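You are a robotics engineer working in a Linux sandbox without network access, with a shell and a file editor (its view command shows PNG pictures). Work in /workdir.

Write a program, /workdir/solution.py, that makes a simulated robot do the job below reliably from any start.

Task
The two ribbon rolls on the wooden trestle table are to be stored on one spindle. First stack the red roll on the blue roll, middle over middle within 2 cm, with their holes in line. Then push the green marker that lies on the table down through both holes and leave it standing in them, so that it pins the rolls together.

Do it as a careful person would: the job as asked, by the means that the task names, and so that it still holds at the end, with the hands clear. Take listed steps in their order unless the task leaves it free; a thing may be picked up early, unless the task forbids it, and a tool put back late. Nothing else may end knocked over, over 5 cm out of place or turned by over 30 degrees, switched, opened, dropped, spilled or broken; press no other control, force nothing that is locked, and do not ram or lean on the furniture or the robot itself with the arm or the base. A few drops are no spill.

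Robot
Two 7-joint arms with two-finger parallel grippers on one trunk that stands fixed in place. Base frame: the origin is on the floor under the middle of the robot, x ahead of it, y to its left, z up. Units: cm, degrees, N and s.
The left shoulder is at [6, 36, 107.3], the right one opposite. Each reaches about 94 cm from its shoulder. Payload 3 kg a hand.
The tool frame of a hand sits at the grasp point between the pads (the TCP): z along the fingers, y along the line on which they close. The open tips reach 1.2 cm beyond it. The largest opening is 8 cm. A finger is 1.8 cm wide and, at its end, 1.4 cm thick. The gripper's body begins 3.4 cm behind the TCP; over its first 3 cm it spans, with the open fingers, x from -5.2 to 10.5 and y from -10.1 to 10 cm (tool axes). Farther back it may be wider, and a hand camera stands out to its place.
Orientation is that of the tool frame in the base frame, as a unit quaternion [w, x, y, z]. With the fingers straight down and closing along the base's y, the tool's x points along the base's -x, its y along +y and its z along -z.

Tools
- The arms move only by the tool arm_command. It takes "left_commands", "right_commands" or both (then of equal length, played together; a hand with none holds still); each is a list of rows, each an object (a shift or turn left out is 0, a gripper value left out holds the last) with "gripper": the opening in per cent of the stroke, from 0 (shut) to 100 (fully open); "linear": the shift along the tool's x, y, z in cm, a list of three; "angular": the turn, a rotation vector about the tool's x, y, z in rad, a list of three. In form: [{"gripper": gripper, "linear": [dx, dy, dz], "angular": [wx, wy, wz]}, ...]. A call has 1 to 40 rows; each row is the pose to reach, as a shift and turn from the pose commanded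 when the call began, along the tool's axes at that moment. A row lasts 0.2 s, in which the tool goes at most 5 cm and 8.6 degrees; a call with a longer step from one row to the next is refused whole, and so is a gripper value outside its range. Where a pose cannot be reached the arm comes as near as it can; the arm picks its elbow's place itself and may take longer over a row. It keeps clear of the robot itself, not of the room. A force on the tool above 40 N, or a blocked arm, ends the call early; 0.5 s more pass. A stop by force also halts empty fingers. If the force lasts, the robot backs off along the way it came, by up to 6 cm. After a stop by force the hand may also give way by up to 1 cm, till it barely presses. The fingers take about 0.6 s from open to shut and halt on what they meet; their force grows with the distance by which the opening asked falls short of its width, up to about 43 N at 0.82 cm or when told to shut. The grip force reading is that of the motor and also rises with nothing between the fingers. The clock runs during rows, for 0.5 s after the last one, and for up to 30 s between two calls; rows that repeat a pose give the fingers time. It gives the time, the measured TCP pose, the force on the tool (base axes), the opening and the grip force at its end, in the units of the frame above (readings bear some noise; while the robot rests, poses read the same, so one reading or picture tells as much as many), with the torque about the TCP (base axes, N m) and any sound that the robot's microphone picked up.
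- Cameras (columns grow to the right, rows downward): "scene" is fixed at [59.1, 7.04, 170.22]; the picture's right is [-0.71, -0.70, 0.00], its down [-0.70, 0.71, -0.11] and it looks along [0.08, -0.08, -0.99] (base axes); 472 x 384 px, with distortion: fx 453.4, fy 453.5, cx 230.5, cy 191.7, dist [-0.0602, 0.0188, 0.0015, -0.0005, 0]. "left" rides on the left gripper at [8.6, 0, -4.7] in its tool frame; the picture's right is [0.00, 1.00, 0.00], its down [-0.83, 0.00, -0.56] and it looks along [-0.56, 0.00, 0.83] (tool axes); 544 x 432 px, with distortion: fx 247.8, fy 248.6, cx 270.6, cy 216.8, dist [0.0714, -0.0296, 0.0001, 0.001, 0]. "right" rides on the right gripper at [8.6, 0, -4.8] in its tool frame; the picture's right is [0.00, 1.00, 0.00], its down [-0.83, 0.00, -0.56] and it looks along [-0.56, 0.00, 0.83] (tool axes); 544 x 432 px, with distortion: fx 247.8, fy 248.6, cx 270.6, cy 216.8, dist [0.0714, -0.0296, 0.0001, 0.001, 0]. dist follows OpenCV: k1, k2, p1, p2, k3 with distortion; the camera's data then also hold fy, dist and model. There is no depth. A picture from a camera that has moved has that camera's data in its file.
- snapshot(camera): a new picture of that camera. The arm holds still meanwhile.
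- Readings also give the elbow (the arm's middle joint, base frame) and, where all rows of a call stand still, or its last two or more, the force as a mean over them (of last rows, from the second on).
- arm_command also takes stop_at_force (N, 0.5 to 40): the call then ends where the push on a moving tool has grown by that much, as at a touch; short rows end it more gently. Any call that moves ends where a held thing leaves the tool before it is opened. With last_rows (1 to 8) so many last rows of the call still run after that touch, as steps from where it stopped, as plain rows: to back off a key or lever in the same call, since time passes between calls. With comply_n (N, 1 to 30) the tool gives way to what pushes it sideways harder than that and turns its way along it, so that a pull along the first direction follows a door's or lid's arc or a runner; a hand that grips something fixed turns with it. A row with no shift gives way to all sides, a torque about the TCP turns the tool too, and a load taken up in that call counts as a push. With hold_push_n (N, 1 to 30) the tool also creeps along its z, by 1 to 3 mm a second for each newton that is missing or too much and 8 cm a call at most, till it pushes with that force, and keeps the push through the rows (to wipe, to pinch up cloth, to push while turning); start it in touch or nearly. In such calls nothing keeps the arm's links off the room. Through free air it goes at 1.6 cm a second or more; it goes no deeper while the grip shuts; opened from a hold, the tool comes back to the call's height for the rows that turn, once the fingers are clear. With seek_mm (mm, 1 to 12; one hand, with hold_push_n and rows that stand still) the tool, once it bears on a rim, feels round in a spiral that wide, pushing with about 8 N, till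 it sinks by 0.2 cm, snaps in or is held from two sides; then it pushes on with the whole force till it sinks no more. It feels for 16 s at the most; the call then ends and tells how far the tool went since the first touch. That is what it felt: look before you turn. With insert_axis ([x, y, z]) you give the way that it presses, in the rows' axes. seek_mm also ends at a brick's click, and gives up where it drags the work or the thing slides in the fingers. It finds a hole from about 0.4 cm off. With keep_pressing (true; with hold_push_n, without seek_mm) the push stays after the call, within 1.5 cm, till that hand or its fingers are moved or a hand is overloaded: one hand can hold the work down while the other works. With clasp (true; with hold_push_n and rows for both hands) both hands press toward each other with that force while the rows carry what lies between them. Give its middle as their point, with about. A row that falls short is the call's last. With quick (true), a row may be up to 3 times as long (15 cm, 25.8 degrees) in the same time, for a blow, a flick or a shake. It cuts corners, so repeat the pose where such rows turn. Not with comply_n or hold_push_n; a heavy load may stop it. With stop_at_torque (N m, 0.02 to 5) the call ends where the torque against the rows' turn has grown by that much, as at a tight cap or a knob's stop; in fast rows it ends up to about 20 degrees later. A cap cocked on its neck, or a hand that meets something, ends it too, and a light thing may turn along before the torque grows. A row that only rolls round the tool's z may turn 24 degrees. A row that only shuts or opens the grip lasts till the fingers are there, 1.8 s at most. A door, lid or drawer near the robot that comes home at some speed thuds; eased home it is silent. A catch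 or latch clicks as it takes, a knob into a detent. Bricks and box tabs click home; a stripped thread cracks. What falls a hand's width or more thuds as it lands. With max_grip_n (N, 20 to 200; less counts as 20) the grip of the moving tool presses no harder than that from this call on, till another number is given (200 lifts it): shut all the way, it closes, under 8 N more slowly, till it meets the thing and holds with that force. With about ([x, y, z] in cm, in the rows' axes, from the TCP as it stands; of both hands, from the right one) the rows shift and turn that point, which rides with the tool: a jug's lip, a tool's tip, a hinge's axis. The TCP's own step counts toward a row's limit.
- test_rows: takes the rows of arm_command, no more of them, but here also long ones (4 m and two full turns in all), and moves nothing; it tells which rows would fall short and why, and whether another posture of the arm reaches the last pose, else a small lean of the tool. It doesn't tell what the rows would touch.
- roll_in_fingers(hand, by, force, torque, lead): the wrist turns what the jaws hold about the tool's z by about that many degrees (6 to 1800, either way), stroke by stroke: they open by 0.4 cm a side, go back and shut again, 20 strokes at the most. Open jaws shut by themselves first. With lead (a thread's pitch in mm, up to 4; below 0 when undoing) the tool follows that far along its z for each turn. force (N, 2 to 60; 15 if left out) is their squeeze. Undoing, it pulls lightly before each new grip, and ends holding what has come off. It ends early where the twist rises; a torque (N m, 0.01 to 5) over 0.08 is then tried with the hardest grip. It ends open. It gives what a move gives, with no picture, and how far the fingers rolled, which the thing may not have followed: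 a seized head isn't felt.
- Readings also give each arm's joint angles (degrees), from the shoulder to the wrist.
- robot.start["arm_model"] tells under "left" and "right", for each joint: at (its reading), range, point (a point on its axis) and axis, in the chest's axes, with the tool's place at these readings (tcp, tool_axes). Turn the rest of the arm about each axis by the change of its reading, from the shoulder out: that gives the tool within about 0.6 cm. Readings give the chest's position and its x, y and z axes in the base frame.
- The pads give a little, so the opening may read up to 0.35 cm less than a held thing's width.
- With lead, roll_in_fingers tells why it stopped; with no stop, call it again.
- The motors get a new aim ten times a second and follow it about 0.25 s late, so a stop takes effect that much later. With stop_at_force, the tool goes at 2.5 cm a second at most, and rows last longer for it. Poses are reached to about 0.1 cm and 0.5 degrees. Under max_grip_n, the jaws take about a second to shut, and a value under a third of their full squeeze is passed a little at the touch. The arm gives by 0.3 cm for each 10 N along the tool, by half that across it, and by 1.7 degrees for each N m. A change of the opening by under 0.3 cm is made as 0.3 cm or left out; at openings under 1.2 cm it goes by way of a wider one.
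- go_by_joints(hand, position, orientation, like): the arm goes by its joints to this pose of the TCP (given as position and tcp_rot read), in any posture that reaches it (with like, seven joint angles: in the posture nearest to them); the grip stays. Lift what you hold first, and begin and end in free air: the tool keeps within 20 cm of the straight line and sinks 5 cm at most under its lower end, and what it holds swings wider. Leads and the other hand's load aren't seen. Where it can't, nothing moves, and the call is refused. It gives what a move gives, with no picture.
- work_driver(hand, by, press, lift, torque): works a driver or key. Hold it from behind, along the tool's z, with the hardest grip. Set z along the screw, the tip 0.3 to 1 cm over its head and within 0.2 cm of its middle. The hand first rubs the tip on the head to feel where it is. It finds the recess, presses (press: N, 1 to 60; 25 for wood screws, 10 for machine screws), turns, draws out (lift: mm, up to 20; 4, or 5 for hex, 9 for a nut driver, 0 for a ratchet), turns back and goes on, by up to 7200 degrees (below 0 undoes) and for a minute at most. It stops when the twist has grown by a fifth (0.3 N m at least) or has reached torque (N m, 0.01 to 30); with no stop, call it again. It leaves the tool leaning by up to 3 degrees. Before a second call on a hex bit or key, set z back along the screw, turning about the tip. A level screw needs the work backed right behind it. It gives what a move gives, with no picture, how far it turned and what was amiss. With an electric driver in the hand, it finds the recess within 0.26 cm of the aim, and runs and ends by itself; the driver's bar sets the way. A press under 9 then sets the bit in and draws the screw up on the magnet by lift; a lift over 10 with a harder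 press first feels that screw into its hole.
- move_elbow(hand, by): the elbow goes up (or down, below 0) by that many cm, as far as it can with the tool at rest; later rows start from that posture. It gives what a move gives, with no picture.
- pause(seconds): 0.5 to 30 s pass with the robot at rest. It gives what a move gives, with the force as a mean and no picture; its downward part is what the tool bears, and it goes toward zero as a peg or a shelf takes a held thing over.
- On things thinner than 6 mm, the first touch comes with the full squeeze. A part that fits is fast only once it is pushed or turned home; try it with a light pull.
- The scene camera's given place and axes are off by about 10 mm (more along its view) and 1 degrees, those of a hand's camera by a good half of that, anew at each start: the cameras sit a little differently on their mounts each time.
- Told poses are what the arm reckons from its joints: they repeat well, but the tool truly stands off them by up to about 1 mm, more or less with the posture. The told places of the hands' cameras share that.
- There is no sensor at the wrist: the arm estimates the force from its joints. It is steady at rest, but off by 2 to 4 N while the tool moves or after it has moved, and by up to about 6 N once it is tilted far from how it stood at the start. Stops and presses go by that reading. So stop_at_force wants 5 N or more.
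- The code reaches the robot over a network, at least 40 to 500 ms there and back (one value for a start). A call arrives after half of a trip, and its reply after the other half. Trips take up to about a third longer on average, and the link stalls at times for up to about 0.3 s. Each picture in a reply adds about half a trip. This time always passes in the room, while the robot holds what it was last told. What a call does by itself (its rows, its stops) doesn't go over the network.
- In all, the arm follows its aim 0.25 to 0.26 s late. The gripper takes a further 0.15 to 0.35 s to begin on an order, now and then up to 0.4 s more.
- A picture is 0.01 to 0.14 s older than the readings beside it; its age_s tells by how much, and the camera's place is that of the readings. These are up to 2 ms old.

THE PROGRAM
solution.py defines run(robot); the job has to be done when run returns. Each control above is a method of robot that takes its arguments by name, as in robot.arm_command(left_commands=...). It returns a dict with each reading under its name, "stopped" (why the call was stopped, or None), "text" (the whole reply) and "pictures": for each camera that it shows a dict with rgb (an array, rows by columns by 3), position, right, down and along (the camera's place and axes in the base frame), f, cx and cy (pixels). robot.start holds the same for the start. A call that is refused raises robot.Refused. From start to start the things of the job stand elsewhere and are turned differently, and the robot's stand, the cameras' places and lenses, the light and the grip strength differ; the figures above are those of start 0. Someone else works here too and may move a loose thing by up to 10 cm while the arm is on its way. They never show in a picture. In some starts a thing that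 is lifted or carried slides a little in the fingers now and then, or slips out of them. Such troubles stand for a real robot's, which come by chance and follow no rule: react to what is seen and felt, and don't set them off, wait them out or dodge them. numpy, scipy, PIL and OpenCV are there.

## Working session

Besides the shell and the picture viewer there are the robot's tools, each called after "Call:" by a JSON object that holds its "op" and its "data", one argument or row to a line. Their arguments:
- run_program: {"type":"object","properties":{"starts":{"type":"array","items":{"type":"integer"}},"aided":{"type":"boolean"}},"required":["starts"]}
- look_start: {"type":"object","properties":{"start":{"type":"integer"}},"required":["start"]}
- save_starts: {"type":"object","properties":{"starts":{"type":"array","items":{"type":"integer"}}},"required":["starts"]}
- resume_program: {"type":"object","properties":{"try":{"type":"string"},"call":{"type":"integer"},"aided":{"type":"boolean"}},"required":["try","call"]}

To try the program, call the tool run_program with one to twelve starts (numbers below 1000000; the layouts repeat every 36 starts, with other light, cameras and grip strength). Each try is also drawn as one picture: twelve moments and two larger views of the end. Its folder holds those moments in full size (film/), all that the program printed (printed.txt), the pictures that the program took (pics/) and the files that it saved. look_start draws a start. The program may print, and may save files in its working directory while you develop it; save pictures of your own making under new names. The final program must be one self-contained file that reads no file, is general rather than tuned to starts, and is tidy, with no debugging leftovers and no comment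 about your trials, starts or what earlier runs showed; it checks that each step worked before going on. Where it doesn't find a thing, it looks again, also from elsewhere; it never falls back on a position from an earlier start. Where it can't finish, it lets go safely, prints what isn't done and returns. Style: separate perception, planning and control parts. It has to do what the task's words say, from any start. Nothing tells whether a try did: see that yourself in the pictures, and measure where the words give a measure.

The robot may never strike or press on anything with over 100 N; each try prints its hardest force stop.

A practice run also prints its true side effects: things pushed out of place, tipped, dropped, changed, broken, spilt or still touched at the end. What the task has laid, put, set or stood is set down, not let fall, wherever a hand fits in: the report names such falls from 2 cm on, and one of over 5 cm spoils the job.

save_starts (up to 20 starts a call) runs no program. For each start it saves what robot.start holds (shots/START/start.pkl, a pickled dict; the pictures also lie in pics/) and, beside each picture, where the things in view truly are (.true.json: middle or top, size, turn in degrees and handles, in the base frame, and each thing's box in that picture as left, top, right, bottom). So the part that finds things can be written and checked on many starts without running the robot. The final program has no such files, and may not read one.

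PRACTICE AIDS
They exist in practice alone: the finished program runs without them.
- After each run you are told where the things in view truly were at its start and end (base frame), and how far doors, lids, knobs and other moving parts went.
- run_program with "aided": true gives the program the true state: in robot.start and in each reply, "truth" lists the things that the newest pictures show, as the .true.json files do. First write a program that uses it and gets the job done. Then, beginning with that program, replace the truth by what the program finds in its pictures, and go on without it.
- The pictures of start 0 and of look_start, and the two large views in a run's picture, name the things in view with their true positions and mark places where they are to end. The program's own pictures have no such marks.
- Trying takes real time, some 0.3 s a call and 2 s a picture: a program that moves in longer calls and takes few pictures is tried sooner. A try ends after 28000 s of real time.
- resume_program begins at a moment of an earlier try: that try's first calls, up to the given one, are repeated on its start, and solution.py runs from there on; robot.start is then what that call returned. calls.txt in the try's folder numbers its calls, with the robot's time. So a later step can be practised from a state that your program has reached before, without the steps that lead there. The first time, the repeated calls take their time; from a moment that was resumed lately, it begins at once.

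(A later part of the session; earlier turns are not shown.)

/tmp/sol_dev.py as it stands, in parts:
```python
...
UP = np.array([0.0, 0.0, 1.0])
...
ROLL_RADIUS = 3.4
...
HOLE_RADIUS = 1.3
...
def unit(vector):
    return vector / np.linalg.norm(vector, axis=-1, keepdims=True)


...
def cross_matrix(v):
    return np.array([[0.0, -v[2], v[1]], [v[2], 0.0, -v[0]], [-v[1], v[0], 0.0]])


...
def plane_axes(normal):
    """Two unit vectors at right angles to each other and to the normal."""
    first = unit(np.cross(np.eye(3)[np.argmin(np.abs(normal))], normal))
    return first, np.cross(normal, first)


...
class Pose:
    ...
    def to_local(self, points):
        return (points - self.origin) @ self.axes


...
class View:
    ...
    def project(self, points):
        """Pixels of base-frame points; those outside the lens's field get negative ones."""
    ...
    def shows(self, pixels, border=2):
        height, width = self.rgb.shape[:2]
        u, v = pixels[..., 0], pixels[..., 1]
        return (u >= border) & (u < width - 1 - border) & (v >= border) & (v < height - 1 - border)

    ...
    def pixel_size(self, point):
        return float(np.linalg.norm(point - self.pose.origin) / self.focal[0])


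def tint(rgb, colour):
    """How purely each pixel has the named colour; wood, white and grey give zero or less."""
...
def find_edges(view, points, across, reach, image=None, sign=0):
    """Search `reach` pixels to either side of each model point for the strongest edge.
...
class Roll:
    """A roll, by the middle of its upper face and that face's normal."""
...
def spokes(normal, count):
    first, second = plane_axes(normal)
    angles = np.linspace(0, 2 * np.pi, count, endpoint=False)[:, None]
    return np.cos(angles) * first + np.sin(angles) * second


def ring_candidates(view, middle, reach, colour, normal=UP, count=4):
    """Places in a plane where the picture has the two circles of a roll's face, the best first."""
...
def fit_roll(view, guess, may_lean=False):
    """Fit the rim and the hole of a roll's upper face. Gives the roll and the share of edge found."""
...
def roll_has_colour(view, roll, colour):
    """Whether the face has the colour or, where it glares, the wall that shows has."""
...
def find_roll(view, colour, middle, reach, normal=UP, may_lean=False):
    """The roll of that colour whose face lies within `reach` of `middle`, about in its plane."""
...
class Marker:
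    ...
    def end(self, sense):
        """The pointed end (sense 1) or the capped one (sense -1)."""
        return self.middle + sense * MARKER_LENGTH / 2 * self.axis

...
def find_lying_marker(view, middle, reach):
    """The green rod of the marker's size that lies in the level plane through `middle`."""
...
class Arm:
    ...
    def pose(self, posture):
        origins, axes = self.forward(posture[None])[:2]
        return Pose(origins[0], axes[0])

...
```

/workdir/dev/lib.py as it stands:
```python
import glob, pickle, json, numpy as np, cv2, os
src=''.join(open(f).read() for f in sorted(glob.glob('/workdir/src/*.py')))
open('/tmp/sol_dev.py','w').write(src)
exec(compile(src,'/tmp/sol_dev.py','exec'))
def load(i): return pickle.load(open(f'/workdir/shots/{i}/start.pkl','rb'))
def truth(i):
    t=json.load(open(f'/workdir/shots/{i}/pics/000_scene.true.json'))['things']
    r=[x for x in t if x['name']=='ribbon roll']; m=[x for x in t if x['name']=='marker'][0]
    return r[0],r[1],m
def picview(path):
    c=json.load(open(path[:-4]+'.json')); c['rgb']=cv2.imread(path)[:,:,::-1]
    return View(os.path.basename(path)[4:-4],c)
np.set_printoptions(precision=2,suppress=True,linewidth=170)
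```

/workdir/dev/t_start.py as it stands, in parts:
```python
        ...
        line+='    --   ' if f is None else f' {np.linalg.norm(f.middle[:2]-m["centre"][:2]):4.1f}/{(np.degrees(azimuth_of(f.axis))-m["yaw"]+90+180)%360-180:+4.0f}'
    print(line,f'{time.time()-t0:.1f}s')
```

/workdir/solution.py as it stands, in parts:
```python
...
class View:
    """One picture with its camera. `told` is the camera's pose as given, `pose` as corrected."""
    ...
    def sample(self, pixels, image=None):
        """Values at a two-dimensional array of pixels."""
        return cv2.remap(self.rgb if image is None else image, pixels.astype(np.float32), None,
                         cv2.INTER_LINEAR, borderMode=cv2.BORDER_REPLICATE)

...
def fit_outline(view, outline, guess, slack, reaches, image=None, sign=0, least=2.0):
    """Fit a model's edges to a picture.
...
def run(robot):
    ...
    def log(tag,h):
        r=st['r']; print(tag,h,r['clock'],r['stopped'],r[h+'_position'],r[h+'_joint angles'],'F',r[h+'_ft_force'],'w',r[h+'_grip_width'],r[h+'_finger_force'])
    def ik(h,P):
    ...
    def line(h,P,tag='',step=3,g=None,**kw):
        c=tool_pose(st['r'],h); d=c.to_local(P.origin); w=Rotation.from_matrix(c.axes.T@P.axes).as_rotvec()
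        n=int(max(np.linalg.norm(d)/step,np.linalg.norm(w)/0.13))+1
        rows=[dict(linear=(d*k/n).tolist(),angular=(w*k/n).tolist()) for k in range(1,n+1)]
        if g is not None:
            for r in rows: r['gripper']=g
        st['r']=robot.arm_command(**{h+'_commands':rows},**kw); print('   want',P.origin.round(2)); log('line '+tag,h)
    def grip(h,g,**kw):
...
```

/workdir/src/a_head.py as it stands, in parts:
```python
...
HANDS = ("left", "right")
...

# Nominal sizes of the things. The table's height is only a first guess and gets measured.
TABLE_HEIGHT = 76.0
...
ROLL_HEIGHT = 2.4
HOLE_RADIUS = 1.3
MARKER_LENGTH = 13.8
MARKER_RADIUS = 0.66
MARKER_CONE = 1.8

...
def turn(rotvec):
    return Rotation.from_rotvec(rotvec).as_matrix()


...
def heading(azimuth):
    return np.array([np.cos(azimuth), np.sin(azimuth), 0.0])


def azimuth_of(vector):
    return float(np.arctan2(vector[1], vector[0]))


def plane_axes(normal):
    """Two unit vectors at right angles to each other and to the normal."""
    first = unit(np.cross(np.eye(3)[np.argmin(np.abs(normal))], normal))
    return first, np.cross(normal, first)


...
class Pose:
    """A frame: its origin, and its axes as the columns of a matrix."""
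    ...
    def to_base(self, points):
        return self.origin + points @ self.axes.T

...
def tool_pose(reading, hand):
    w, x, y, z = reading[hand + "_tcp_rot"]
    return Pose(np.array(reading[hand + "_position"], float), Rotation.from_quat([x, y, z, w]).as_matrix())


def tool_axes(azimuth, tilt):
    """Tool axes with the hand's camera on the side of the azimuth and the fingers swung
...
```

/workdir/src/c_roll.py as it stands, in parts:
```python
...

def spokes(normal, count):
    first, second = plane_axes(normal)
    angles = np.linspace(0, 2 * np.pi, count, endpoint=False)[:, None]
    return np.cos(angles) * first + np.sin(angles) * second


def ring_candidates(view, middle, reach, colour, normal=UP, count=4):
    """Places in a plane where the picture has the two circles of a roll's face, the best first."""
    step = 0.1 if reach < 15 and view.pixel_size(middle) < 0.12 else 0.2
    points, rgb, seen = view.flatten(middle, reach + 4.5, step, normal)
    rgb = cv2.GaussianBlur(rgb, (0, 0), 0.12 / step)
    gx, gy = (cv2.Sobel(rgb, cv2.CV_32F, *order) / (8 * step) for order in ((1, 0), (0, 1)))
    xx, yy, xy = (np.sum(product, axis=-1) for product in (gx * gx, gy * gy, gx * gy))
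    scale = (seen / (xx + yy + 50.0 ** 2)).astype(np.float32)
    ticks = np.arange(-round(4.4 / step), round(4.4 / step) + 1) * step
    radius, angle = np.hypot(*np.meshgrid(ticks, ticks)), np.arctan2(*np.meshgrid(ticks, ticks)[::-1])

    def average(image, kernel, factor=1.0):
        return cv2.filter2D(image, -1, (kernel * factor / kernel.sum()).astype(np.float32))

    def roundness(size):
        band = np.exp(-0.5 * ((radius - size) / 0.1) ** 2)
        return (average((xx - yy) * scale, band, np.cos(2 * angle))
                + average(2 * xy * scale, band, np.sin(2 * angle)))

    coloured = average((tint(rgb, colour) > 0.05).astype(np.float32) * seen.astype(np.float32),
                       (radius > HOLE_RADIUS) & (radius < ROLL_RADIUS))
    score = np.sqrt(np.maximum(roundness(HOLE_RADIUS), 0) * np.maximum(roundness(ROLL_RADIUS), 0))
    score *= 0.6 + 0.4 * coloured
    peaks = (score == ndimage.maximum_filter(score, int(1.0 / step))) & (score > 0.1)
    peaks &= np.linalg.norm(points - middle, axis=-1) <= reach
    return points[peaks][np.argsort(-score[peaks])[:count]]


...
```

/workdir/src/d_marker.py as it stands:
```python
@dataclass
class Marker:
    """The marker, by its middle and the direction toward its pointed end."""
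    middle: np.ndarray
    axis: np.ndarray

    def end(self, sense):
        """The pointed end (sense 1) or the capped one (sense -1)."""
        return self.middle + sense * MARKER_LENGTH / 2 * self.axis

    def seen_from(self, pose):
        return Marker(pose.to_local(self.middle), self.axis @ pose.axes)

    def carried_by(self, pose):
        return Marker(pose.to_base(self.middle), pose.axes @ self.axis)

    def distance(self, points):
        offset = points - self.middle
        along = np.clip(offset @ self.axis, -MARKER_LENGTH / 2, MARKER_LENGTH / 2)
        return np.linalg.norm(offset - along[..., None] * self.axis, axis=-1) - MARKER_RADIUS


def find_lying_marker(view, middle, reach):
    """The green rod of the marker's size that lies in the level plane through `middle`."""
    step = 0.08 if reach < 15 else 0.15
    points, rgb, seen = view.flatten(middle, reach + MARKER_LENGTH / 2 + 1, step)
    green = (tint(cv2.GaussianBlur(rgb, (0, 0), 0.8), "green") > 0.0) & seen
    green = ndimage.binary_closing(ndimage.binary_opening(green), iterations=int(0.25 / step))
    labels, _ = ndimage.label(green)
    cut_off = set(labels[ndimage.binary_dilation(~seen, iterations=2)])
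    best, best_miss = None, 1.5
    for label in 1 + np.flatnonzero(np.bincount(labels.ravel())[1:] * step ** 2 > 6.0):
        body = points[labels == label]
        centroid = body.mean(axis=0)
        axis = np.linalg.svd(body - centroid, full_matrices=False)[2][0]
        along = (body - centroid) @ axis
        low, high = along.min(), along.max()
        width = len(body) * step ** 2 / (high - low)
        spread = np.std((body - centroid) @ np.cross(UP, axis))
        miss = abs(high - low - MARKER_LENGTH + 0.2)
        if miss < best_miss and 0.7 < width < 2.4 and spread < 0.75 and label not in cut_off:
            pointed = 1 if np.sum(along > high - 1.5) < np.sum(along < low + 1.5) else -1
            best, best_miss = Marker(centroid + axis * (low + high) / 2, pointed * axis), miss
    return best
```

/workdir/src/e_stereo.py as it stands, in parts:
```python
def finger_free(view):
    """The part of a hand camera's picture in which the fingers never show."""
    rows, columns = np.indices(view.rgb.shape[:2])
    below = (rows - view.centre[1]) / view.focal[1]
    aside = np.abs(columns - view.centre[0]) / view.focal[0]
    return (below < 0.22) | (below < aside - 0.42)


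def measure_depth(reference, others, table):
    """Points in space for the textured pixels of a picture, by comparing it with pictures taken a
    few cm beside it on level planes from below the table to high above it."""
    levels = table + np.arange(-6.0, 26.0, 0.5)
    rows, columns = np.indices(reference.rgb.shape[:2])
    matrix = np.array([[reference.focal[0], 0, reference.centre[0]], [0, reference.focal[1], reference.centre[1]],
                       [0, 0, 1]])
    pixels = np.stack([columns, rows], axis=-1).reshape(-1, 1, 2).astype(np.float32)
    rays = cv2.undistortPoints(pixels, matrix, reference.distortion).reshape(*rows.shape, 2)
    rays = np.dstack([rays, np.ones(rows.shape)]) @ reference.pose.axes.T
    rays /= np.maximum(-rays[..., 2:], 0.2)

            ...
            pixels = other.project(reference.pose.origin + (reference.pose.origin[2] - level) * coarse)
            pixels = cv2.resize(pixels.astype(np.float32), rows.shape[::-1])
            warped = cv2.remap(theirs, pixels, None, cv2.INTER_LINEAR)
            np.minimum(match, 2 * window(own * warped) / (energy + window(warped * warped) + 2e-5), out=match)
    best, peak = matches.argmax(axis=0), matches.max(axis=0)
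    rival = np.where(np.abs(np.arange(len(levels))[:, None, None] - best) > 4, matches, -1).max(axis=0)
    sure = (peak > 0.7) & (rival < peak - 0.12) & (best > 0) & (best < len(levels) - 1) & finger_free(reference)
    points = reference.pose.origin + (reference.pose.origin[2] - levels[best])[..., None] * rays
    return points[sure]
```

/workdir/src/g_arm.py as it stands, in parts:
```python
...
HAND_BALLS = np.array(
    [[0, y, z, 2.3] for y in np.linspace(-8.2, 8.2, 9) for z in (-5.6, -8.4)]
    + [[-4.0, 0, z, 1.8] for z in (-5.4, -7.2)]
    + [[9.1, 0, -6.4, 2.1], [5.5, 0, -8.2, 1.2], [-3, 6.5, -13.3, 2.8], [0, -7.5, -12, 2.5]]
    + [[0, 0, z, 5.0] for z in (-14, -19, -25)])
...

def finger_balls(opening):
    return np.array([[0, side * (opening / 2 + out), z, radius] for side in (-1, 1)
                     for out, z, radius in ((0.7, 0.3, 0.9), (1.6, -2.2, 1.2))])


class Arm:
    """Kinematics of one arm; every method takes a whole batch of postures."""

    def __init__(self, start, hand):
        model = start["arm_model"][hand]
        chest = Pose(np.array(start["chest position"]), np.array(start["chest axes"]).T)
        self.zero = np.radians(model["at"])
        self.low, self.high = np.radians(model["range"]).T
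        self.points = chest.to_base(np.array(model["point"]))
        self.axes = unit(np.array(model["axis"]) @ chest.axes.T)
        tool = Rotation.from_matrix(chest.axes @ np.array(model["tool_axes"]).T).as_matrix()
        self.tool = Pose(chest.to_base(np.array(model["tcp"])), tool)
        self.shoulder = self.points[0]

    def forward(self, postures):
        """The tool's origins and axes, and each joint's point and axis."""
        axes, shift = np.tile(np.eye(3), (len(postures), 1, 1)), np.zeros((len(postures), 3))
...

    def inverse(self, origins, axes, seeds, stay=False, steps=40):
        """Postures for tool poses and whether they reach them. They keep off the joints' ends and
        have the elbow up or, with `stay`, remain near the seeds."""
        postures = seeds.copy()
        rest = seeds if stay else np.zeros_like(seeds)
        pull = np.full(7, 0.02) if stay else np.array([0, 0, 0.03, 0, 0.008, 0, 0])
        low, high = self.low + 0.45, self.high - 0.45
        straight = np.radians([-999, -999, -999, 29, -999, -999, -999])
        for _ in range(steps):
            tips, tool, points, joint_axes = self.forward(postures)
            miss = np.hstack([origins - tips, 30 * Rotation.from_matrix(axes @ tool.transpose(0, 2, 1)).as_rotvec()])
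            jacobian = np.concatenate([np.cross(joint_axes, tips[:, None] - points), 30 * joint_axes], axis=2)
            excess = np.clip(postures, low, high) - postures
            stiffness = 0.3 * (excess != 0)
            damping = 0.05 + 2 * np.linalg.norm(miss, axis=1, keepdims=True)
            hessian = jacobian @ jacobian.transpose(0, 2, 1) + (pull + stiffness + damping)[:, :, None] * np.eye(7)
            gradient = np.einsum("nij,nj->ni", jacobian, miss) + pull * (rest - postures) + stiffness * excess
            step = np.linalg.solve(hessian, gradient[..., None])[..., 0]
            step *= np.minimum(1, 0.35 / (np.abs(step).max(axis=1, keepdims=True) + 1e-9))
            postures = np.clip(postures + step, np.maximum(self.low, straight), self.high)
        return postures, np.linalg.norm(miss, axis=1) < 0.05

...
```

View /workdir/dev/t.png

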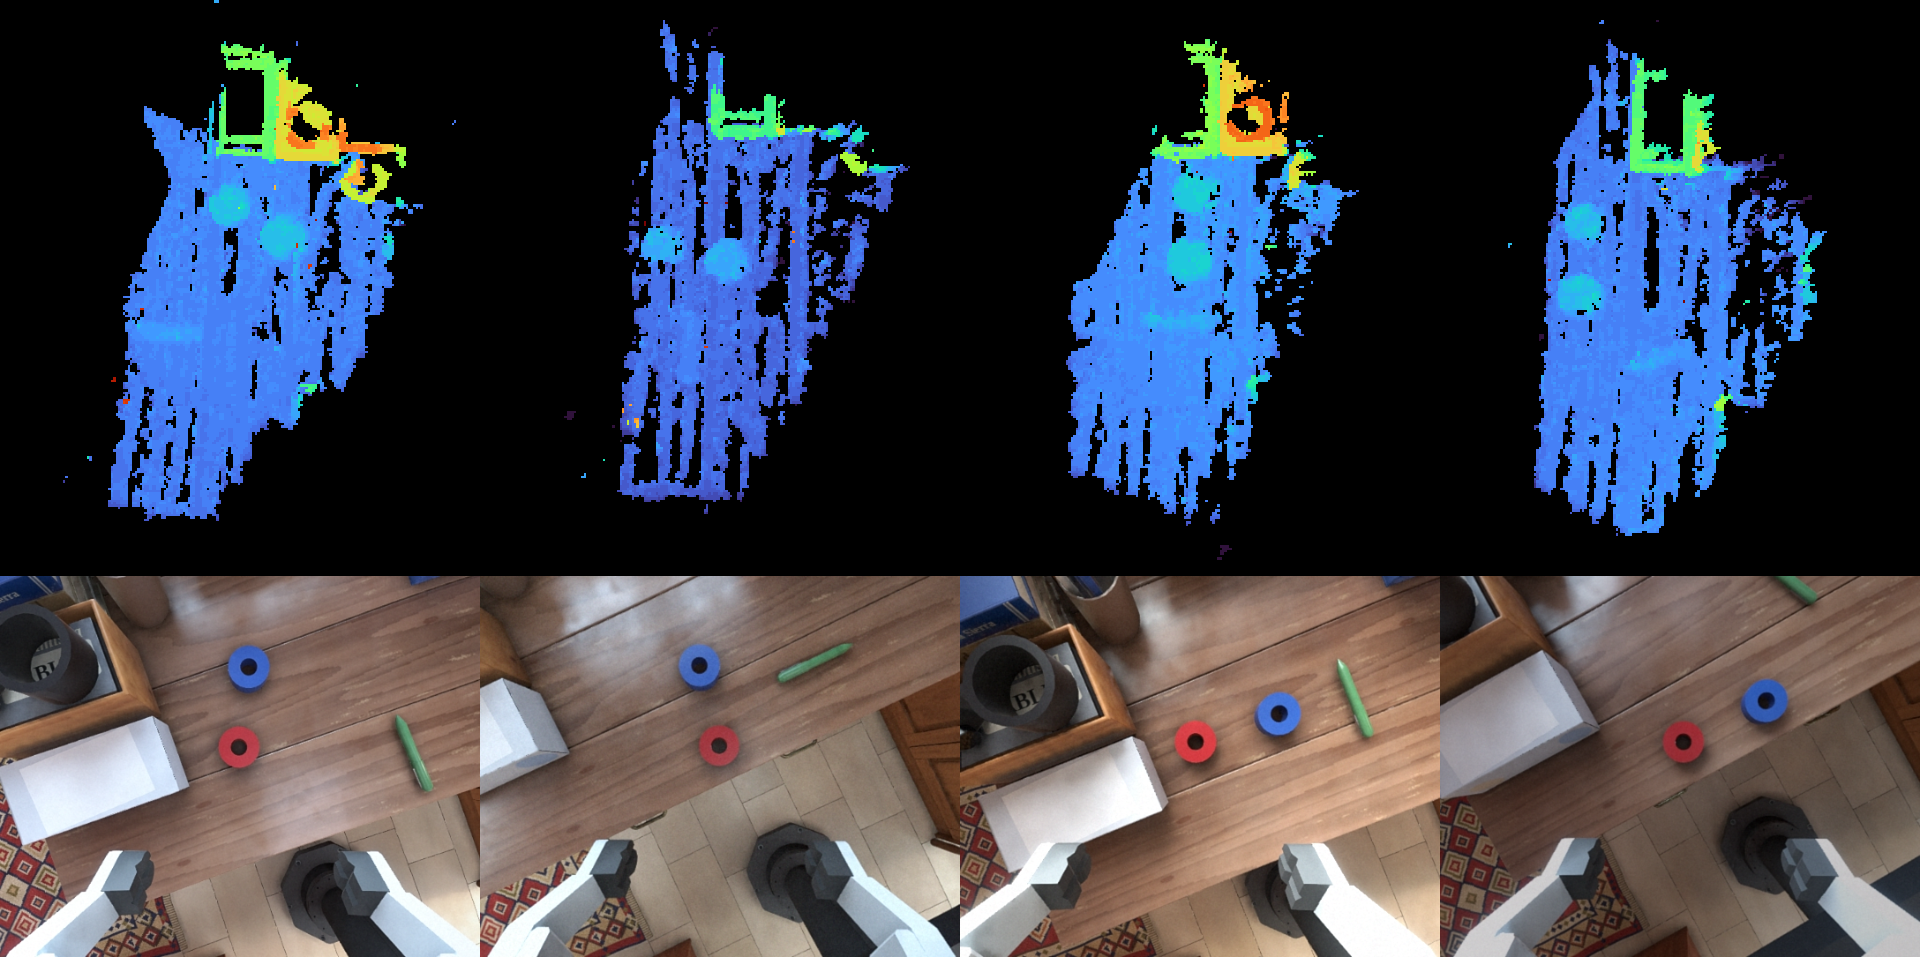

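```bash
cd /workdir/dev; python3 - <<'E'
import json,glob
seen={}
for f in glob.glob('../shots/*/pics/*.true.json'):
    for t in json.load(open(f))['things']:
        if 'size' in t: seen.setdefault(t['name'],(f.split('/')[2],t['centre'],t['size'],t.get('yaw'),t.get('foot_top_z')))
for k,v in seen.items(): print(k,v)
E
cat > t_fit.py <<'E'
from lib import *
import sys
for run,i in (('004_start0',0),('004_start1',1),('004_start24',24),('004_start30',30)):
    r,b,m=truth(i); rs=[]
    fs=[f for f in sorted(glob.glob(f'/workdir/runs/{run}/pics/*_left.png'))][:15]
    A=[];y=[];D=[];sup=[]
    for f in fs:
        v=picview(f)
        for col,t in(('red',r),('blue',b)):
            P=np.array(t['centre'])+[0,0,1.2]
            if not v.shows(v.project(P+3.4*spokes(UP,8))).all(): continue
            g=find_roll(v,col,P,2.5)
            if g is None: print('miss',run,f[-12:],col); continue
            sup.append(fit_roll(v,g)[1])
            p=v.pose.to_local(P); z=v.pose.to_local(g.top)
            A.append(np.hstack([-np.eye(3),cross_matrix(p),p[:,None]])); y.append(z-p); D.append(p)
    W=[]
    for p in D:
        u=unit(p); a,c=plane_axes(u); d=np.linalg.norm(p); W.append(np.array([a/0.05,c/0.05,u/(0.05+0.0003*d*d)]))
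    x=np.linalg.lstsq(np.vstack([w@a for w,a in zip(W,A)]),np.hstack([w@a for w,a in zip(W,y)]),rcond=None)[0]
    print(run,'t',x[:3],'rot deg',np.degrees(x[3:6]),'scale',round(x[6],4),'support',np.min(sup).round(2),np.median(sup))
    res=np.array([yy-a@x for yy,a in zip(y,A)]); dep=np.sum(res*unit(np.array(D)),1); lat=np.linalg.norm(res-dep[:,None]*unit(np.array(D)),axis=1)
    o=np.argsort(np.linalg.norm(D,axis=1))[::2]
    print('  d  ',np.linalg.norm(D,axis=1)[o].round(0)); print('  dep',dep[o]); print('  lat',lat[o])
# hole radius against rim radius
for run,n,i in(('004_start0',34,0),('004_start1',34,1),('004_start24',34,24),('004_start30',34,30)):
    v=picview(f'/workdir/runs/{run}/pics/0{n}_left.png'); g=find_roll(v,'red',np.array(truth(i)[0]['centre'])+[0,0,1.2],2.5)
    ring=spokes(UP,90); out=[]
    for rad in (HOLE_RADIUS,ROLL_RADIUS):
        fo,di,st=find_edges(v,g.top+rad*ring,ring,3); e=np.sum((fo-v.project(g.top+rad*ring))*di,1)[st>3]
        out.append((round(rad+np.median(e)*v.pixel_size(g.top),3),np.std(e).round(2),len(e)))
    print(out)
E
python3 t_fit.py
```

```text
ribbon roll ('3', [87.0, 20.1, 77.2], [6.8, 6.8, 2.4], 179.0, [76.0, 78.4])
marker ('3', [65.3, -1.2, 76.7], [1.7, 13.8, 1.4], -165.0, [76.0, 77.4])
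tissue box ('39', [84.3, 39.8, 79.4], [23.0, 11.5, 6.8], -91.0, [76.0, 82.8])
duct tape roll ('39', [97.7, 35.5, 88.8], [9.2, 9.2, 4.5], -1.0, [86.6, 91.1])
cable box ('8', [94.0, 43.7, 81.6], [20.0, 9.5, 10.0], -89.0, [76.6, 86.6])
webcam ('8', [93.4, 48.9, 88.6], [6.0, 5.6, 4.0], -59.0, [86.6, 90.6])
wooden box ('8', [94.0, 43.7, 81.7], [23.0, 12.0, 11.5], -89.0, [76.0, 87.5])
ballpoint pen ('8', [103.9, 28.1, 83.4], [0.9, 1.1, 13.8], 4.0, [76.5, 90.3])
letter ('26', [55.1, -89.0, 83.7], [16.2, 11.4, 0.4], -123.0, [83.5, 83.9])
folder ('25', [108.0, -14.9, 92.9], [21.0, 29.5, 1.2], -83.0, [92.3, 93.5])
book ('14', [101.9, 43.9, 90.0], [18.0, 11.5, 3.0], -90.0, [88.5, 91.5])
miss 004_start0 033_left.png red
miss 004_start0 033_left.png blue
miss 004_start0 035_left.png red
004_start0 t [-0.15 -0.26  0.06] rot deg [ 0.08  0.26 -0.07] scale 0.0009 support 1.0 1.0
  d   [22. 23. 32. 37. 37. 37. 38. 40. 42. 45. 47. 49. 53.]
  dep [ 0.03  0.05 -0.07  0.02  0.03 -0.04 -0.07  0.01 -0.03  0.08 -0.06 -0.07 -0.01]
  lat [0.11 0.06 0.05 0.06 0.09 0.07 0.04 0.02 0.02 0.12 0.03 0.04 0.04]
miss 004_start1 032_left.png red
miss 004_start1 032_left.png blue
miss 004_start1 034_left.png red
004_start1 t [ 0.03  0.07 -0.78] rot deg [ 0.3   0.   -0.23] scale -0.0027 support 0.87 1.0
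  d   [22. 22. 33. 36. 37. 37. 38. 39. 40. 40. 41. 42. 47.]
  dep [-0.03 -0.   -0.03  0.07 -0.07 -0.08  0.09  0.04 -0.03 -0.09  0.06  0.01  0.27]
  lat [0.13 0.07 0.16 0.05 0.08 0.05 0.02 0.17 0.04 0.04 0.04 0.04 0.19]
miss 004_start24 033_left.png red
miss 004_start24 033_left.png blue
miss 004_start24 035_left.png red
004_start24 t [0.71 0.11 0.63] rot deg [-0.31 -0.02 -0.45] scale 0.0038 support 0.68 1.0
  d   [22. 23. 28. 37. 37. 37. 37. 38. 39. 40. 42. 45. 45.]
  dep [ 0.1   0.13  0.12 -0.07 -0.02 -0.14 -0.11 -0.24 -0.14 -0.12 -0.09 -0.29 -0.23]
  lat [0.09 0.06 0.15 0.12 0.07 0.12 0.06 0.14 0.03 0.04 0.08 0.05 0.06]
miss 004_start30 022_left.png red
miss 004_start30 031_left.png red
miss 004_start30 031_left.png blue
miss 004_start30 034_left.png red
004_start30 t [-0.43 -0.04 -0.09] rot deg [-0.91 -0.35  0.28] scale -0.0015 support 0.75 1.0
  d   [22. 22. 29. 36. 37. 37. 37. 38. 39. 40. 42. 44. 46.]
  dep [ 0.08  0.11  0.19 -0.12 -0.2  -0.07 -0.21 -0.26  0.05 -0.11 -0.21  0.21  0.46]
  lat [0.05 0.09 0.08 0.08 0.08 0.02 0.05 0.03 0.06 0.04 0.05 0.14 0.04]Traceback (most recent call last):
  File "/workdir/dev/t_fit.py", line 27, in <module>
    v=picview(f'/workdir/runs/{run}/pics/0{n}_left.png'); g=find_roll(v,'red',np.array(truth(i)[0]['centre'])+[0,0,1.2],2.5)
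  File "/workdir/dev/lib.py", line 11, in picview
    c=json.load(open(path[:-4]+'.json')); c['rgb']=cv2.imread(path)[:,:,::-1]
                ~~~~^^^^^^^^^^^^^^^^^^^
FileNotFoundError: [Errno 2] No such file or directory: '/workdir/runs/004_start0/pics/034_left.json'
```

```bash
cd /workdir/dev; cat > t_dbg.py <<'E'
from lib import *
for run,n,i in(('004_start0',33,0),('004_start0',35,0),('004_start1',34,1),('004_start30',22,30)):
    v=picview(f'/workdir/runs/{run}/pics/0{n}_left.png'); P=np.array(truth(i)[0]['centre'])+[0,0,1.2]
    print(run,n,P,v.pixel_size(P))
    for p in list(ring_candidates(v,P,2.5,'red'))+[P]:
        r,s=fit_roll(v,Roll(p,UP)); print('  ',p,r.top,s,roll_has_colour(v,r,'red'))
    ring=spokes(UP,90); g=r
    for rad in (HOLE_RADIUS,ROLL_RADIUS):
        fo,di,st=find_edges(v,g.top+rad*ring,ring,6); e=np.sum((fo-v.project(g.top+rad*ring))*di,1)[st>3]
        print('    ',round(rad+np.median(e)*v.pixel_size(g.top),3),np.std(e).round(2),len(e),e[::6].round(1))
E
python3 t_dbg.py
```

```text
004_start0 33 [77.8 17.1 78.4] 0.07571333458176216
   [77.5 17.2 78.4] [77.51 17.16 78.44] 0.45 True
   [78.9 15.1 78.4] [78.82 15.02 78.35] 0.13333333333333333 False
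   [75.5 17.9 78.4] [75.57 17.89 78.52] 0.3333333333333333 True
   [75.8 18.5 78.4] [75.92 18.39 78.69] 0.2833333333333333 True
   [77.8 17.1 78.4] [77.51 17.16 78.43] 0.45 True
     1.382 0.39 90 [0.8 1.  0.8 0.9 0.8 0.7 0.7 1.1 1.1 1.1 1.3 1.4 1.3 1.3 1.2]
     3.395 0.28 90 [-0.3 -0.1 -0.3 -0.3  0.8 -0.4 -0.2 -0.3  0.1 -0.1  0.   0.2 -0.1  0.  -0.1]
004_start0 35 [77.8 17.1 78.4] 0.050017633936643026
   [77.5 17.1 78.4] [77.46 17.15 78.4 ] 0.0 True
   [76.3 15.3 78.4] [76.53 15.29 78.58] 0.4 True
   [76.4 19.  78.4] [76.25 19.15 78.01] 0.3 True
   [77.2 19.3 78.4] [77.39 19.21 78.52] 0.3 True
   [77.8 17.1 78.4] [77.46 17.15 78.4 ] 0.0 True
     1.396 0.24 90 [1.9 2.1 2.  1.7 1.8 1.5 1.7 1.5 1.8 1.7 2.  2.2 2.1 2.1 2. ]
     3.4 0.63 90 [ 0.1  0.4 -0.2  0.   3.3 -0.4  0.  -0.5  0.2 -0.  -0.1  0.4 -0.1  0.2  0.2]
004_start1 34 [68.1  8.7 78.4] 0.050692366317255
   [68.2  8.7 78.4] [67.93  8.78 77.67] 0.0 True
   [66.8  7.1 78.4] [66.78  7.11 78.31] 0.4 True
   [67.4 10.6 78.4] [67.38 10.66 78.31] 0.43333333333333335 True
   [66.1  8.2 78.4] [66.07  8.23 78.35] 0.3 True
   [68.1  8.7 78.4] [67.93  8.78 77.67] 0.0 True
     1.389 0.2 90 [1.6 1.5 1.7 1.4 1.5 1.5 1.5 1.7 1.8 1.9 2.  1.9 1.9 1.7 1.7]
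     3.399 0.54 90 [-0.1 -0.3  0.  -0.4  1.1 -0.2 -0.1  0.  -0.1  0.3  0.1  0.1  0.4 -0.3  0.1]
004_start30 22 [60.6 14.3 78.4] 0.17650022020332007
   [62.6 13.3 78.4] [63.08 12.55 79.86] 0.5166666666666666 False
   [60.6 14.3 78.4] [61.07 13.48 79.79] 0.45 False
     1.232 2.26 70 [ 5.8 -2.1 -2.5 -2.4 -0.8  5.1 -3.6 -3.9 -0.2  0.  -0.   2.3]
     3.07 3.31 74 [ 4.5 -5.2  0.9  5.4  2.2 -4.7  1.  -3.8 -4.3 -0.8 -2.3 -3.   3.4]
```

```bash
cd /workdir; sed -i 's/^HOLE_RADIUS = 1.3$/HOLE_RADIUS = 1.39/' src/a_head.py; cat > src/f_calib.py <<'E'
class Calibration:
    """A Kalman filter over the table's height, the places of the rolls and the way the hand cameras
    sit on their mounts. A roll that lies still and is seen from several sides tells all of them."""
    PLACE = {"red": slice(1, 3), "blue": slice(3, 5)}
    MOUNT = {"left": slice(5, 11), "right": slice(11, 17)}
    ANYWHERE = 100.0

    def __init__(self):
        self.state = np.concatenate([[TABLE_HEIGHT], np.zeros(16)])
        self.covariance = np.diag(np.array([1.0] + 4 * [self.ANYWHERE] + 2 * (3 * [0.45] + 3 * [0.007])) ** 2)

    @property
    def table(self):
        return float(self.state[0])

    def correct(self, view):
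        if view.name in self.MOUNT:
            mount = self.state[self.MOUNT[view.name]]
            view.pose = Pose(view.told.to_base(mount[:3]), view.told.axes @ turn(mount[3:]))
        return view

    def release(self, colour):
        """Give up what is known of the place of a roll that has moved."""
        place = self.PLACE[colour]
        self.covariance[place, :] = self.covariance[:, place] = 0
        self.covariance[place, place] = self.ANYWHERE ** 2 * np.eye(2)

    def add(self, view, colour, roll, layer):
        """Take in a roll that lies on the table (layer 1) or on the other roll (layer 2).
        Gives the improved roll, or None if the sighting doesn't fit that height."""
        place, seen = self.PLACE[colour], view.pose.to_local(roll.top)
        distance, ray = np.linalg.norm(seen), unit(seen)
        noise = ((0.05 + 0.002 * distance) ** 2 * np.eye(3)
                 + (0.05 + 0.0003 * distance ** 2) ** 2 * np.outer(ray, ray))
        slopes = np.zeros((3, len(self.state)))
        slopes[:, 0], slopes[:, place] = view.pose.axes[2], view.pose.axes[:2].T
        slopes[:, self.MOUNT[view.name]] = np.hstack([-np.eye(3), cross_matrix(seen)])
        surprise = seen - view.pose.to_local(np.append(self.state[place], self.table + layer * ROLL_HEIGHT))
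        for _ in range(2):
            weights = np.linalg.inv(slopes @ self.covariance @ slopes.T + noise)
            if surprise @ weights @ surprise < 16:
                gain = self.covariance @ slopes.T @ weights
                self.state = self.state + gain @ surprise
                self.covariance = self.covariance - gain @ slopes @ self.covariance
                self.covariance = (self.covariance + self.covariance.T) / 2
                self.correct(view)
                return Roll(np.append(self.state[place], self.table + layer * ROLL_HEIGHT), UP)
            self.release(colour)
        return None


E
cat > dev/t_ekf.py <<'E'
from lib import *
for run,i in (('004_start0',0),('004_start1',1),('004_start24',24),('004_start30',30)):
    r,b,m=truth(i); fs=[f for f in sorted(glob.glob(f'/workdir/runs/{run}/pics/*_left.png'))][:15]
    for name,sub in(('all',range(15)),('nocal',[0,1,2,3,4,5,6,13,14]),('one cal',[0,1,2,3,4,5,6,12,13,14]),('two cal',[0,1,2,3,4,5,6,11,12,13,14])):
        C=Calibration()
        for k in sub:
            v=C.correct(picview(fs[k]))
            for col,t in(('red',r),('blue',b)):
                P=np.array(t['centre'])+[0,0,1.2]
                g=find_roll(v,col,P,2.5)
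                if g is not None and C.add(v,col,g,1) is None: print('rejected',k,col)
        print(run,f'{name:8s}','table',round(C.table-76,2),'red',C.state[1:3]-r['centre'][:2],'blue',C.state[3:5]-b['centre'][:2],'sd',np.sqrt(np.diag(C.covariance))[:3],'t',C.state[5:8],np.degrees(C.state[8:11]))
# marker profile
for run,f,i in(('004_start1','058',1),('004_start24',None,24)):
    fs=sorted(glob.glob(f'/workdir/runs/{run}/pics/*_left.png')); v=picview(fs[22])
    t={1:[0.03,0.07,-0.78],24:[0.71,0.11,0.63]}[i]; w={1:[0.3,0,-0.23],24:[-0.31,-0.02,-0.45]}[i]
    v.pose=Pose(v.told.to_base(np.array(t)),v.told.axes@turn(np.radians(w)))
    M=find_lying_marker(v,np.array(truth(i)[2]['centre'])*[1,1,0]+[0,0,76.68],3); print(fs[22],M,truth(i)[2]['centre'])
    s=np.array([-6.5,-6,-5,-4,-3,-2,-1.5,-1,0,1,2,3,4,4.5,5,5.5,6,6.5]); side=np.cross(UP,M.axis); T=tint(v.rgb,'green').astype(np.float32)*100
    for img,sg in((T,-1),(None,0)):
      W=[]
      for sd in(1,-1):
        P=M.middle+s[:,None]*M.axis+sd*np.clip((7.1-s)/2.2*0.66,0,0.66)[:,None]*side
        fo,di,st=find_edges(v,P,np.tile(sd*side,(len(s),1)),4,img,sg)
        W.append(np.clip((7.1-s)/2.2*0.66,0,0.66)+np.sum((fo-v.project(P))*di,1)*v.pose.to_local(P)[:,2]/248)
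      print('  ',(W[0]+W[1])/2)
    for e in(1,-1):
        P=M.end(e)[None]; fo,di,st=find_edges(v,P,e*M.axis[None],6,T,-1); print('  end',e,np.sum((fo-v.project(P))*di)*v.pixel_size(P[0]))
E
cd dev; python3 t_ekf.py
```

```text
004_start0 all      table -0.04 red [0.01 0.08] blue [ 0.08 -0.03] sd [0.22 0.1  0.05] t [-0.21 -0.32 -0.03] [-0.    0.31 -0.04]
004_start0 nocal    table -0.0 red [0.   0.07] blue [ 0.07 -0.05] sd [0.39 0.14 0.07] t [-0.17 -0.31 -0.06] [ 0.    0.25 -0.  ]
004_start0 one cal  table -0.04 red [0.01 0.08] blue [ 0.08 -0.04] sd [0.29 0.13 0.06] t [-0.18 -0.32 -0.03] [ 0.    0.26 -0.02]
004_start0 two cal  table -0.06 red [0.02 0.08] blue [ 0.09 -0.05] sd [0.25 0.11 0.05] t [-0.18 -0.33 -0.02] [ 0.01  0.26 -0.01]
004_start1 all      table -0.27 red [-0.01  0.03] blue [0.06 0.04] sd [0.21 0.09 0.06] t [-0.04 -0.18 -0.58] [-0.03  0.08 -0.26]
004_start1 nocal    table -0.63 red [0.05 0.01] blue [0.11 0.  ] sd [0.4  0.14 0.08] t [-0.03 -0.24 -0.2 ] [-0.02  0.05 -0.16]
004_start1 one cal  table -0.34 red [0.02 0.01] blue [0.08 0.03] sd [0.28 0.12 0.07] t [-0.04 -0.21 -0.5 ] [-0.04  0.07 -0.28]
004_start1 two cal  table -0.3 red [0.   0.01] blue [0.07 0.04] sd [0.24 0.1  0.07] t [-0.04 -0.2  -0.54] [-0.04  0.08 -0.28]
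004_start24 all      table -0.1 red [ 0.04 -0.1 ] blue [ 0.02 -0.24] sd [0.21 0.09 0.04] t [0.64 0.04 0.48] [-0.35  0.26 -0.32]
004_start24 nocal    table 0.3 red [-0.02 -0.13] blue [-0.06 -0.26] sd [0.39 0.14 0.08] t [0.69 0.06 0.08] [-0.42  0.24 -0.24]
004_start24 one cal  table -0.1 red [ 0.04 -0.1 ] blue [ 0.02 -0.24] sd [0.29 0.14 0.05] t [0.63 0.04 0.49] [-0.36  0.26 -0.27]
004_start24 two cal  table -0.07 red [ 0.02 -0.09] blue [-0.01 -0.24] sd [0.26 0.12 0.05] t [0.64 0.06 0.45] [-0.35  0.26 -0.25]
004_start30 all      table 0.11 red [0.03 0.03] blue [ 0.06 -0.07] sd [0.19 0.08 0.05] t [-0.48  0.08 -0.24] [-0.68 -0.28  0.18]
004_start30 nocal    table -0.06 red [0.12 0.02] blue [ 0.17 -0.09] sd [0.39 0.13 0.07] t [-0.52 -0.01 -0.04] [-0.7  -0.28  0.13]
004_start30 one cal  table -0.05 red [ 0.1  -0.01] blue [ 0.15 -0.12] sd [0.26 0.11 0.06] t [-0.48  0.   -0.06] [-0.68 -0.3   0.13]
004_start30 two cal  table -0.03 red [ 0.09 -0.  ] blue [ 0.13 -0.12] sd [0.23 0.09 0.06] t [-0.48  0.02 -0.09] [-0.68 -0.29  0.14]
/workdir/runs/004_start1/pics/058_left.png Marker(middle=array([ 73.41, -12.34,  76.68]), axis=array([-0.04, -1.  ,  0.  ])) [73.5, -12.6, 76.7]
   [0.73 0.76 0.76 0.78 0.78 0.84 0.84 0.73 0.75 0.73 0.75 0.75 0.74 0.75 0.74 0.64 0.5  0.31]
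   [0.57 0.81 0.83 0.83 0.67 0.85 0.66 0.78 0.77 0.61 0.5  0.6  0.77 0.78 0.78 0.57 0.49 0.2 ]
  end 1 0.25991969084154354
  end -1 0.2820037800664871
/workdir/runs/004_start24/pics/059_left.png Marker(middle=array([74.82, -7.53, 76.68]), axis=array([ 1., -0., -0.])) [75.0, -7.4, 76.7]
   [0.67 0.76 0.76 0.77 0.77 0.79 0.81 0.71 0.72 0.72 0.72 0.72 0.72 0.72 0.71 0.6  0.45 0.26]
   [0.65 0.85 0.85 0.84 0.85 0.81 0.86 0.75 0.75 0.75 0.73 0.68 0.75 0.67 0.69 0.27 0.17 0.1 ]
  end 1 0.10184875299661275
  end -1 0.1592461380150679
```

```bash
cd /workdir; python3 - <<'E'
import re
def sub(p,pairs):
    s=open(p).read()
    for a,b in pairs:
        assert a in s,(p,a); s=s.replace(a,b)
    open(p,'w').write(s)
sub('src/a_head.py',[("MARKER_RADIUS = 0.66\nMARKER_CONE = 1.8","MARKER_RADIUS = 0.68\nMARKER_CONE = 1.9"),
("# Nominal sizes of the things. The table's height is only a first guess and gets measured.","# Nominal sizes of the things. The table's height is refined by sight and by touch."),
("def plane_axes(normal):",'''def angle_between(first, second):
    return float(np.arctan2(np.linalg.norm(np.cross(first, second)), first @ second))


def swing(source, target):
    """The smallest rotation that takes one direction into another."""
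    return Rotation.align_vectors(target, source)[0].as_matrix()


def plane_axes(normal):''')])
s=open('src/a_head.py').read()
s+='''@dataclass
class Thing:
    """Something round, by a point on its axis and the direction of that axis."""
    point: np.ndarray
    axis: np.ndarray

    def seen_from(self, pose):
        return type(self)(pose.to_local(self.point), self.axis @ pose.axes)

    def carried_by(self, pose):
        return type(self)(pose.to_base(self.point), pose.axes @ self.axis)

    def near(self, other, distance, degrees):
        return (np.linalg.norm(self.point - other.point) < distance
                and angle_between(self.axis, other.axis) < np.radians(degrees))

    def bring_along(self, pose, goal):
        """Where a frame that is fixed to this thing gets to when the thing goes to the goal."""
        rotation = swing(self.axis, goal.axis)
        return Pose(goal.point + rotation @ (pose.origin - self.point), rotation @ pose.axes)


class Roll(Thing):
    """A roll, by the middle of its upper face and that face's normal."""

    def distance(self, points):
        along = (points - self.point) @ self.axis
        radial = np.linalg.norm(points - self.point - along[..., None] * self.axis, axis=-1)
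        beyond = np.abs(along + ROLL_HEIGHT / 2) - ROLL_HEIGHT / 2
        return np.hypot(np.maximum(radial - ROLL_RADIUS, 0), np.maximum(beyond, 0))

    def balls(self):
        radius = ROLL_HEIGHT / 2
        middles = self.point - radius * self.axis + (ROLL_RADIUS - radius) * spokes(self.axis, 8)
        return np.column_stack([middles, np.full(len(middles), radius)])


class Marker(Thing):
    """The marker, by its middle and the direction toward its pointed end."""

    def end(self, sense):
        """The pointed end (sense 1) or the capped one (sense -1)."""
        return self.point + sense * MARKER_LENGTH / 2 * self.axis

    def distance(self, points):
        offset = points - self.point
        along = np.clip(offset @ self.axis, -MARKER_LENGTH / 2, MARKER_LENGTH / 2)
        return np.linalg.norm(offset - along[..., None] * self.axis, axis=-1) - MARKER_RADIUS

    def balls(self):
        middles = self.point + np.linspace(-1, 1, 9)[:, None] * (MARKER_LENGTH / 2 - MARKER_RADIUS) * self.axis
        return np.column_stack([middles, np.full(len(middles), MARKER_RADIUS)])


'''
s=s.replace("@dataclass\nclass Pose:",'''def spokes(normal, count):
    first, second = plane_axes(normal)
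    angles = np.linspace(0, 2 * np.pi, count, endpoint=False)[:, None]
    return np.cos(angles) * first + np.sin(angles) * second


@dataclass
class Pose:''')
open('src/a_head.py','w').write(s)
s=open('src/c_roll.py').read(); s=s[s.index('def ring_candidates'):]
s=re.sub(r'\b(guess|roll)\.top\b',r'\1.point',s); s=re.sub(r'\b(guess|roll)\.normal\b',r'\1.axis',s)
s+='''def find_lower_roll(view, upper):
    """The blue roll under the red one, from the foot of its wall where that faces the camera."""
    ring = spokes(UP, 72)
    ring = ring[ring @ unit((view.pose.origin - upper.point) * [1, 1, 0]) > 0.4]
    level = upper.point[2] - 2 * ROLL_HEIGHT
    blue = (100 * np.clip(tint(cv2.GaussianBlur(view.rgb, (0, 0), 0.7), "blue"), -0.2, 0.2)).astype(np.float32)

    def outline(place):
        return np.append(place, level) + ROLL_RADIUS * ring, ring

    wide = 1.0 / view.pixel_size(upper.point)
    place, on_edge = fit_outline(view, outline, upper.point[:2], 2.0, (wide, wide / 2, 2.0), blue, -1)
    return Roll(np.append(place, level + ROLL_HEIGHT), UP) if on_edge.mean() > 0.6 else None


'''
open('src/c_roll.py','w').write(s)
s=open('src/d_marker.py').read(); s=s[s.index('def find_lying_marker'):]
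s+='''def marker_outline(marker, eye, stations):
    """Points of the marker's outline as seen from `eye`, at these distances from its middle toward
    the tip, and the directions that lead out of it there."""
    radii = np.interp(stations, [-MARKER_LENGTH / 2, -MARKER_LENGTH / 2 + 0.6, -1.5, -1.1,
                                 MARKER_LENGTH / 2 - MARKER_CONE, MARKER_LENGTH / 2],
                      MARKER_RADIUS * np.array([0.7, 1.07, 1.07, 1.0, 1.0, 0.15]))
    aside = unit(np.cross(marker.axis, marker.point - eye))
    outward = np.repeat([aside, -aside], len(stations), axis=0)
    spine = np.tile(marker.point + stations[:, None] * marker.axis, (2, 1))
    return spine + np.tile(radii, 2)[:, None] * outward, outward


def best_marker(view, guesses, sense, length):
    """The guess whose last `length` cm toward one end agree best with the green in the picture,
    and that agreement (1 at best)."""
    green = (tint(cv2.GaussianBlur(view.rgb, (0, 0), 0.8), "green") > 0.0).astype(np.float32)
    stations = sense * np.linspace(MARKER_LENGTH / 2 - length, MARKER_LENGTH / 2 - 0.2, 16)
    inside, outside = [], []
    for guess in guesses:
        points, outward = marker_outline(guess, view.pose.origin, stations)
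        beyond = guess.end(sense) + sense * np.linspace(0.2, 1.0, 6)[:, None] * guess.axis
        inside.append(points - 0.15 * outward)
        outside.append(np.vstack([points + 0.2 * outward, beyond]))
    scores = (view.sample(view.project(np.array(inside)), green).mean(axis=1)
              - view.sample(view.project(np.array(outside)), green).mean(axis=1))
    return guesses[int(np.argmax(scores))], float(scores.max())


def find_held_marker(view, tool, last, sense):
    """The marker between the fingers, which may have slid or swung since it was `last` known.
    Both are in the base frame; `sense` names the end that sticks out toward the camera."""
    jaw = tool.axes[:, 1]
    pinch = last.point + ((tool.origin - last.point) @ last.axis) * last.axis
    reach = sense * (last.end(sense) - pinch) @ last.axis

    def shifted(slide, pitch, sink=0.0, aside=0.0, yaw=0.0):
        normal = np.cross(jaw, last.axis)
        axis = turn(pitch * jaw + yaw * normal) @ last.axis
        return Marker(pinch + sink * normal + aside * jaw + sense * (reach + slide - MARKER_LENGTH / 2) * axis, axis)

    grid = [(slide, pitch, 0.0, aside, 0.0) for slide in np.arange(-3, 3.1, 0.25)
            for pitch in np.radians(np.arange(-36, 37, 4)) for aside in (-0.25, -0.12, 0, 0.12, 0.25)]
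    guesses = [shifted(*values) for values in grid]
    guess, score = best_marker(view, guesses, sense, min(reach - 2.0, 6.0))
    if score < 0.55:
        return None
    start = np.array(grid[next(k for k, other in enumerate(guesses) if other is guess)])
    stations = sense * np.linspace(MARKER_LENGTH / 2 - (reach + start[0] - 2.0), MARKER_LENGTH / 2 - 0.3, 36)
    green = view.rgb @ np.array([-0.6, 1.0, -0.4], np.float32)

    def outline(values):
        return marker_outline(shifted(*values), view.pose.origin, stations)

    values, on_edge = fit_outline(view, outline, start, np.array([1.0, 0.2, 0.05, 0.3, 0.05]), (5, 3, 2), green, -1, 1.0)
    return shifted(*values) if on_edge.mean() > 0.5 else guess


def find_standing_marker(view, stack, sense):
    """The marker standing on the table in the hole of the stack, with that end down."""
    rim = [np.zeros(3), *(0.35 * spokes(UP, 8)), *(0.7 * spokes(UP, 16))]
    guesses = []
    for offset in rim:
        for foot in (-1.8, -1.0, 0.0, 0.8):
            bottom = stack.point - 2 * ROLL_HEIGHT * UP + foot * offset
            rising = unit(stack.point + offset - bottom)
            guesses.append(Marker(bottom + MARKER_LENGTH / 2 * rising, -sense * rising))
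    marker, score = best_marker(view, guesses, -sense, MARKER_LENGTH - 2 * ROLL_HEIGHT - 0.8)
    return marker if score > 0.45 else None


'''
open('src/d_marker.py','w').write(s)
sub('src/f_calib.py',[("roll.top","roll.point"),("[1.0] + 4","[0.25] + 4"),
("    def release(self, colour):",'''    def is_sure_of(self, hand):
        return np.sqrt(np.diag(self.covariance)[self.MOUNT[hand]][:2]).max() < 0.2

    def release(self, colour):'''),
("""                gain = self.covariance @ slopes.T @ weights
                self.state = self.state + gain @ surprise
                self.covariance = self.covariance - gain @ slopes @ self.covariance
                self.covariance = (self.covariance + self.covariance.T) / 2
""","""                self.update(slopes, weights, surprise)
"""),
("""        return None


""","""        return None

    def add_touch(self, height):
        \"\"\"Take in the height at which the fingertips met the table.\"\"\"
        weight = 1 / (self.covariance[0, 0] + 0.1 ** 2)
        self.update(np.eye(1, len(self.state)), np.array([[weight]]), np.array([height - self.table]))

    def update(self, slopes, weights, surprise):
        gain = self.covariance @ slopes.T @ weights
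        self.state = self.state + gain @ surprise
        self.covariance = self.covariance - gain @ slopes @ self.covariance
        self.covariance = (self.covariance + self.covariance.T) / 2


""")])
sub('src/e_stereo.py',[("levels = table + np.arange(-6.0, 26.0, 0.5)","height = reference.pose.origin[2] - table\n    levels = reference.pose.origin[2] - 1 / np.linspace(1 / (height + 7), 1 / (height - 28), 110)"),
("    return points[sure]\n","    return points[sure], (np.linalg.norm(points[sure] - reference.pose.origin, axis=1) / reference.focal[0]) ** 2\n"),
("from below the table to high above it.\"\"\"","from below the table to high above it.\n    Also gives the area that each point stands for.\"\"\""),
("(below < 0.22) | (below < aside - 0.42)","(below < 0.22) | (below < aside - 0.42) | (aside < 0.22)")])
s=open('src/e_stereo.py').read()
s+='''class Surroundings:
    """How far the table extends and what stands on it, on a grid of 1 cm, from measured points.
    The things of the job are too low to count."""
    CORNER = np.array([0.0, -130.0])
    SHAPE = (135, 260, 50)
    LOWEST = 4

    def __init__(self, points, areas, table):
        self.table = table
        level = np.median(points[np.abs(points[:, 2] - table) < 2.5, 2])
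        cells = np.column_stack([points[:, :2] - self.CORNER, points[:, 2] - level + 0.5])
        covered = np.histogramdd(cells, self.SHAPE, [(0, size) for size in self.SHAPE], weights=areas)[0]
        solid = (covered > 0.15) & (27 * ndimage.uniform_filter(covered, 3) > 2.5)
        flat = ndimage.binary_closing(solid[:, :, 0], iterations=5)
        labels, _ = ndimage.label(flat)
        top = ndimage.binary_fill_holes(labels == 1 + np.argmax(np.bincount(labels[flat], minlength=2)[1:]))
        self.inland = ndimage.distance_transform_edt(top)
        solid[:, :, :self.LOWEST] = False
        columns = np.logical_or.accumulate(solid[:, :, ::-1], axis=2)[:, :, ::-1]
        self.room = ndimage.distance_transform_edt(~columns) - 0.5 if columns.any() else np.full(self.SHAPE, 99.0)

    def distance(self, points):
        """How far the points are from anything that stands on the table."""
        cells = np.concatenate([points[..., :2] - self.CORNER - 0.5, points[..., 2:] - self.table], axis=-1)
        return ndimage.map_coordinates(self.room, np.moveaxis(cells, -1, 0), order=1, mode="nearest")

    def places(self, border):
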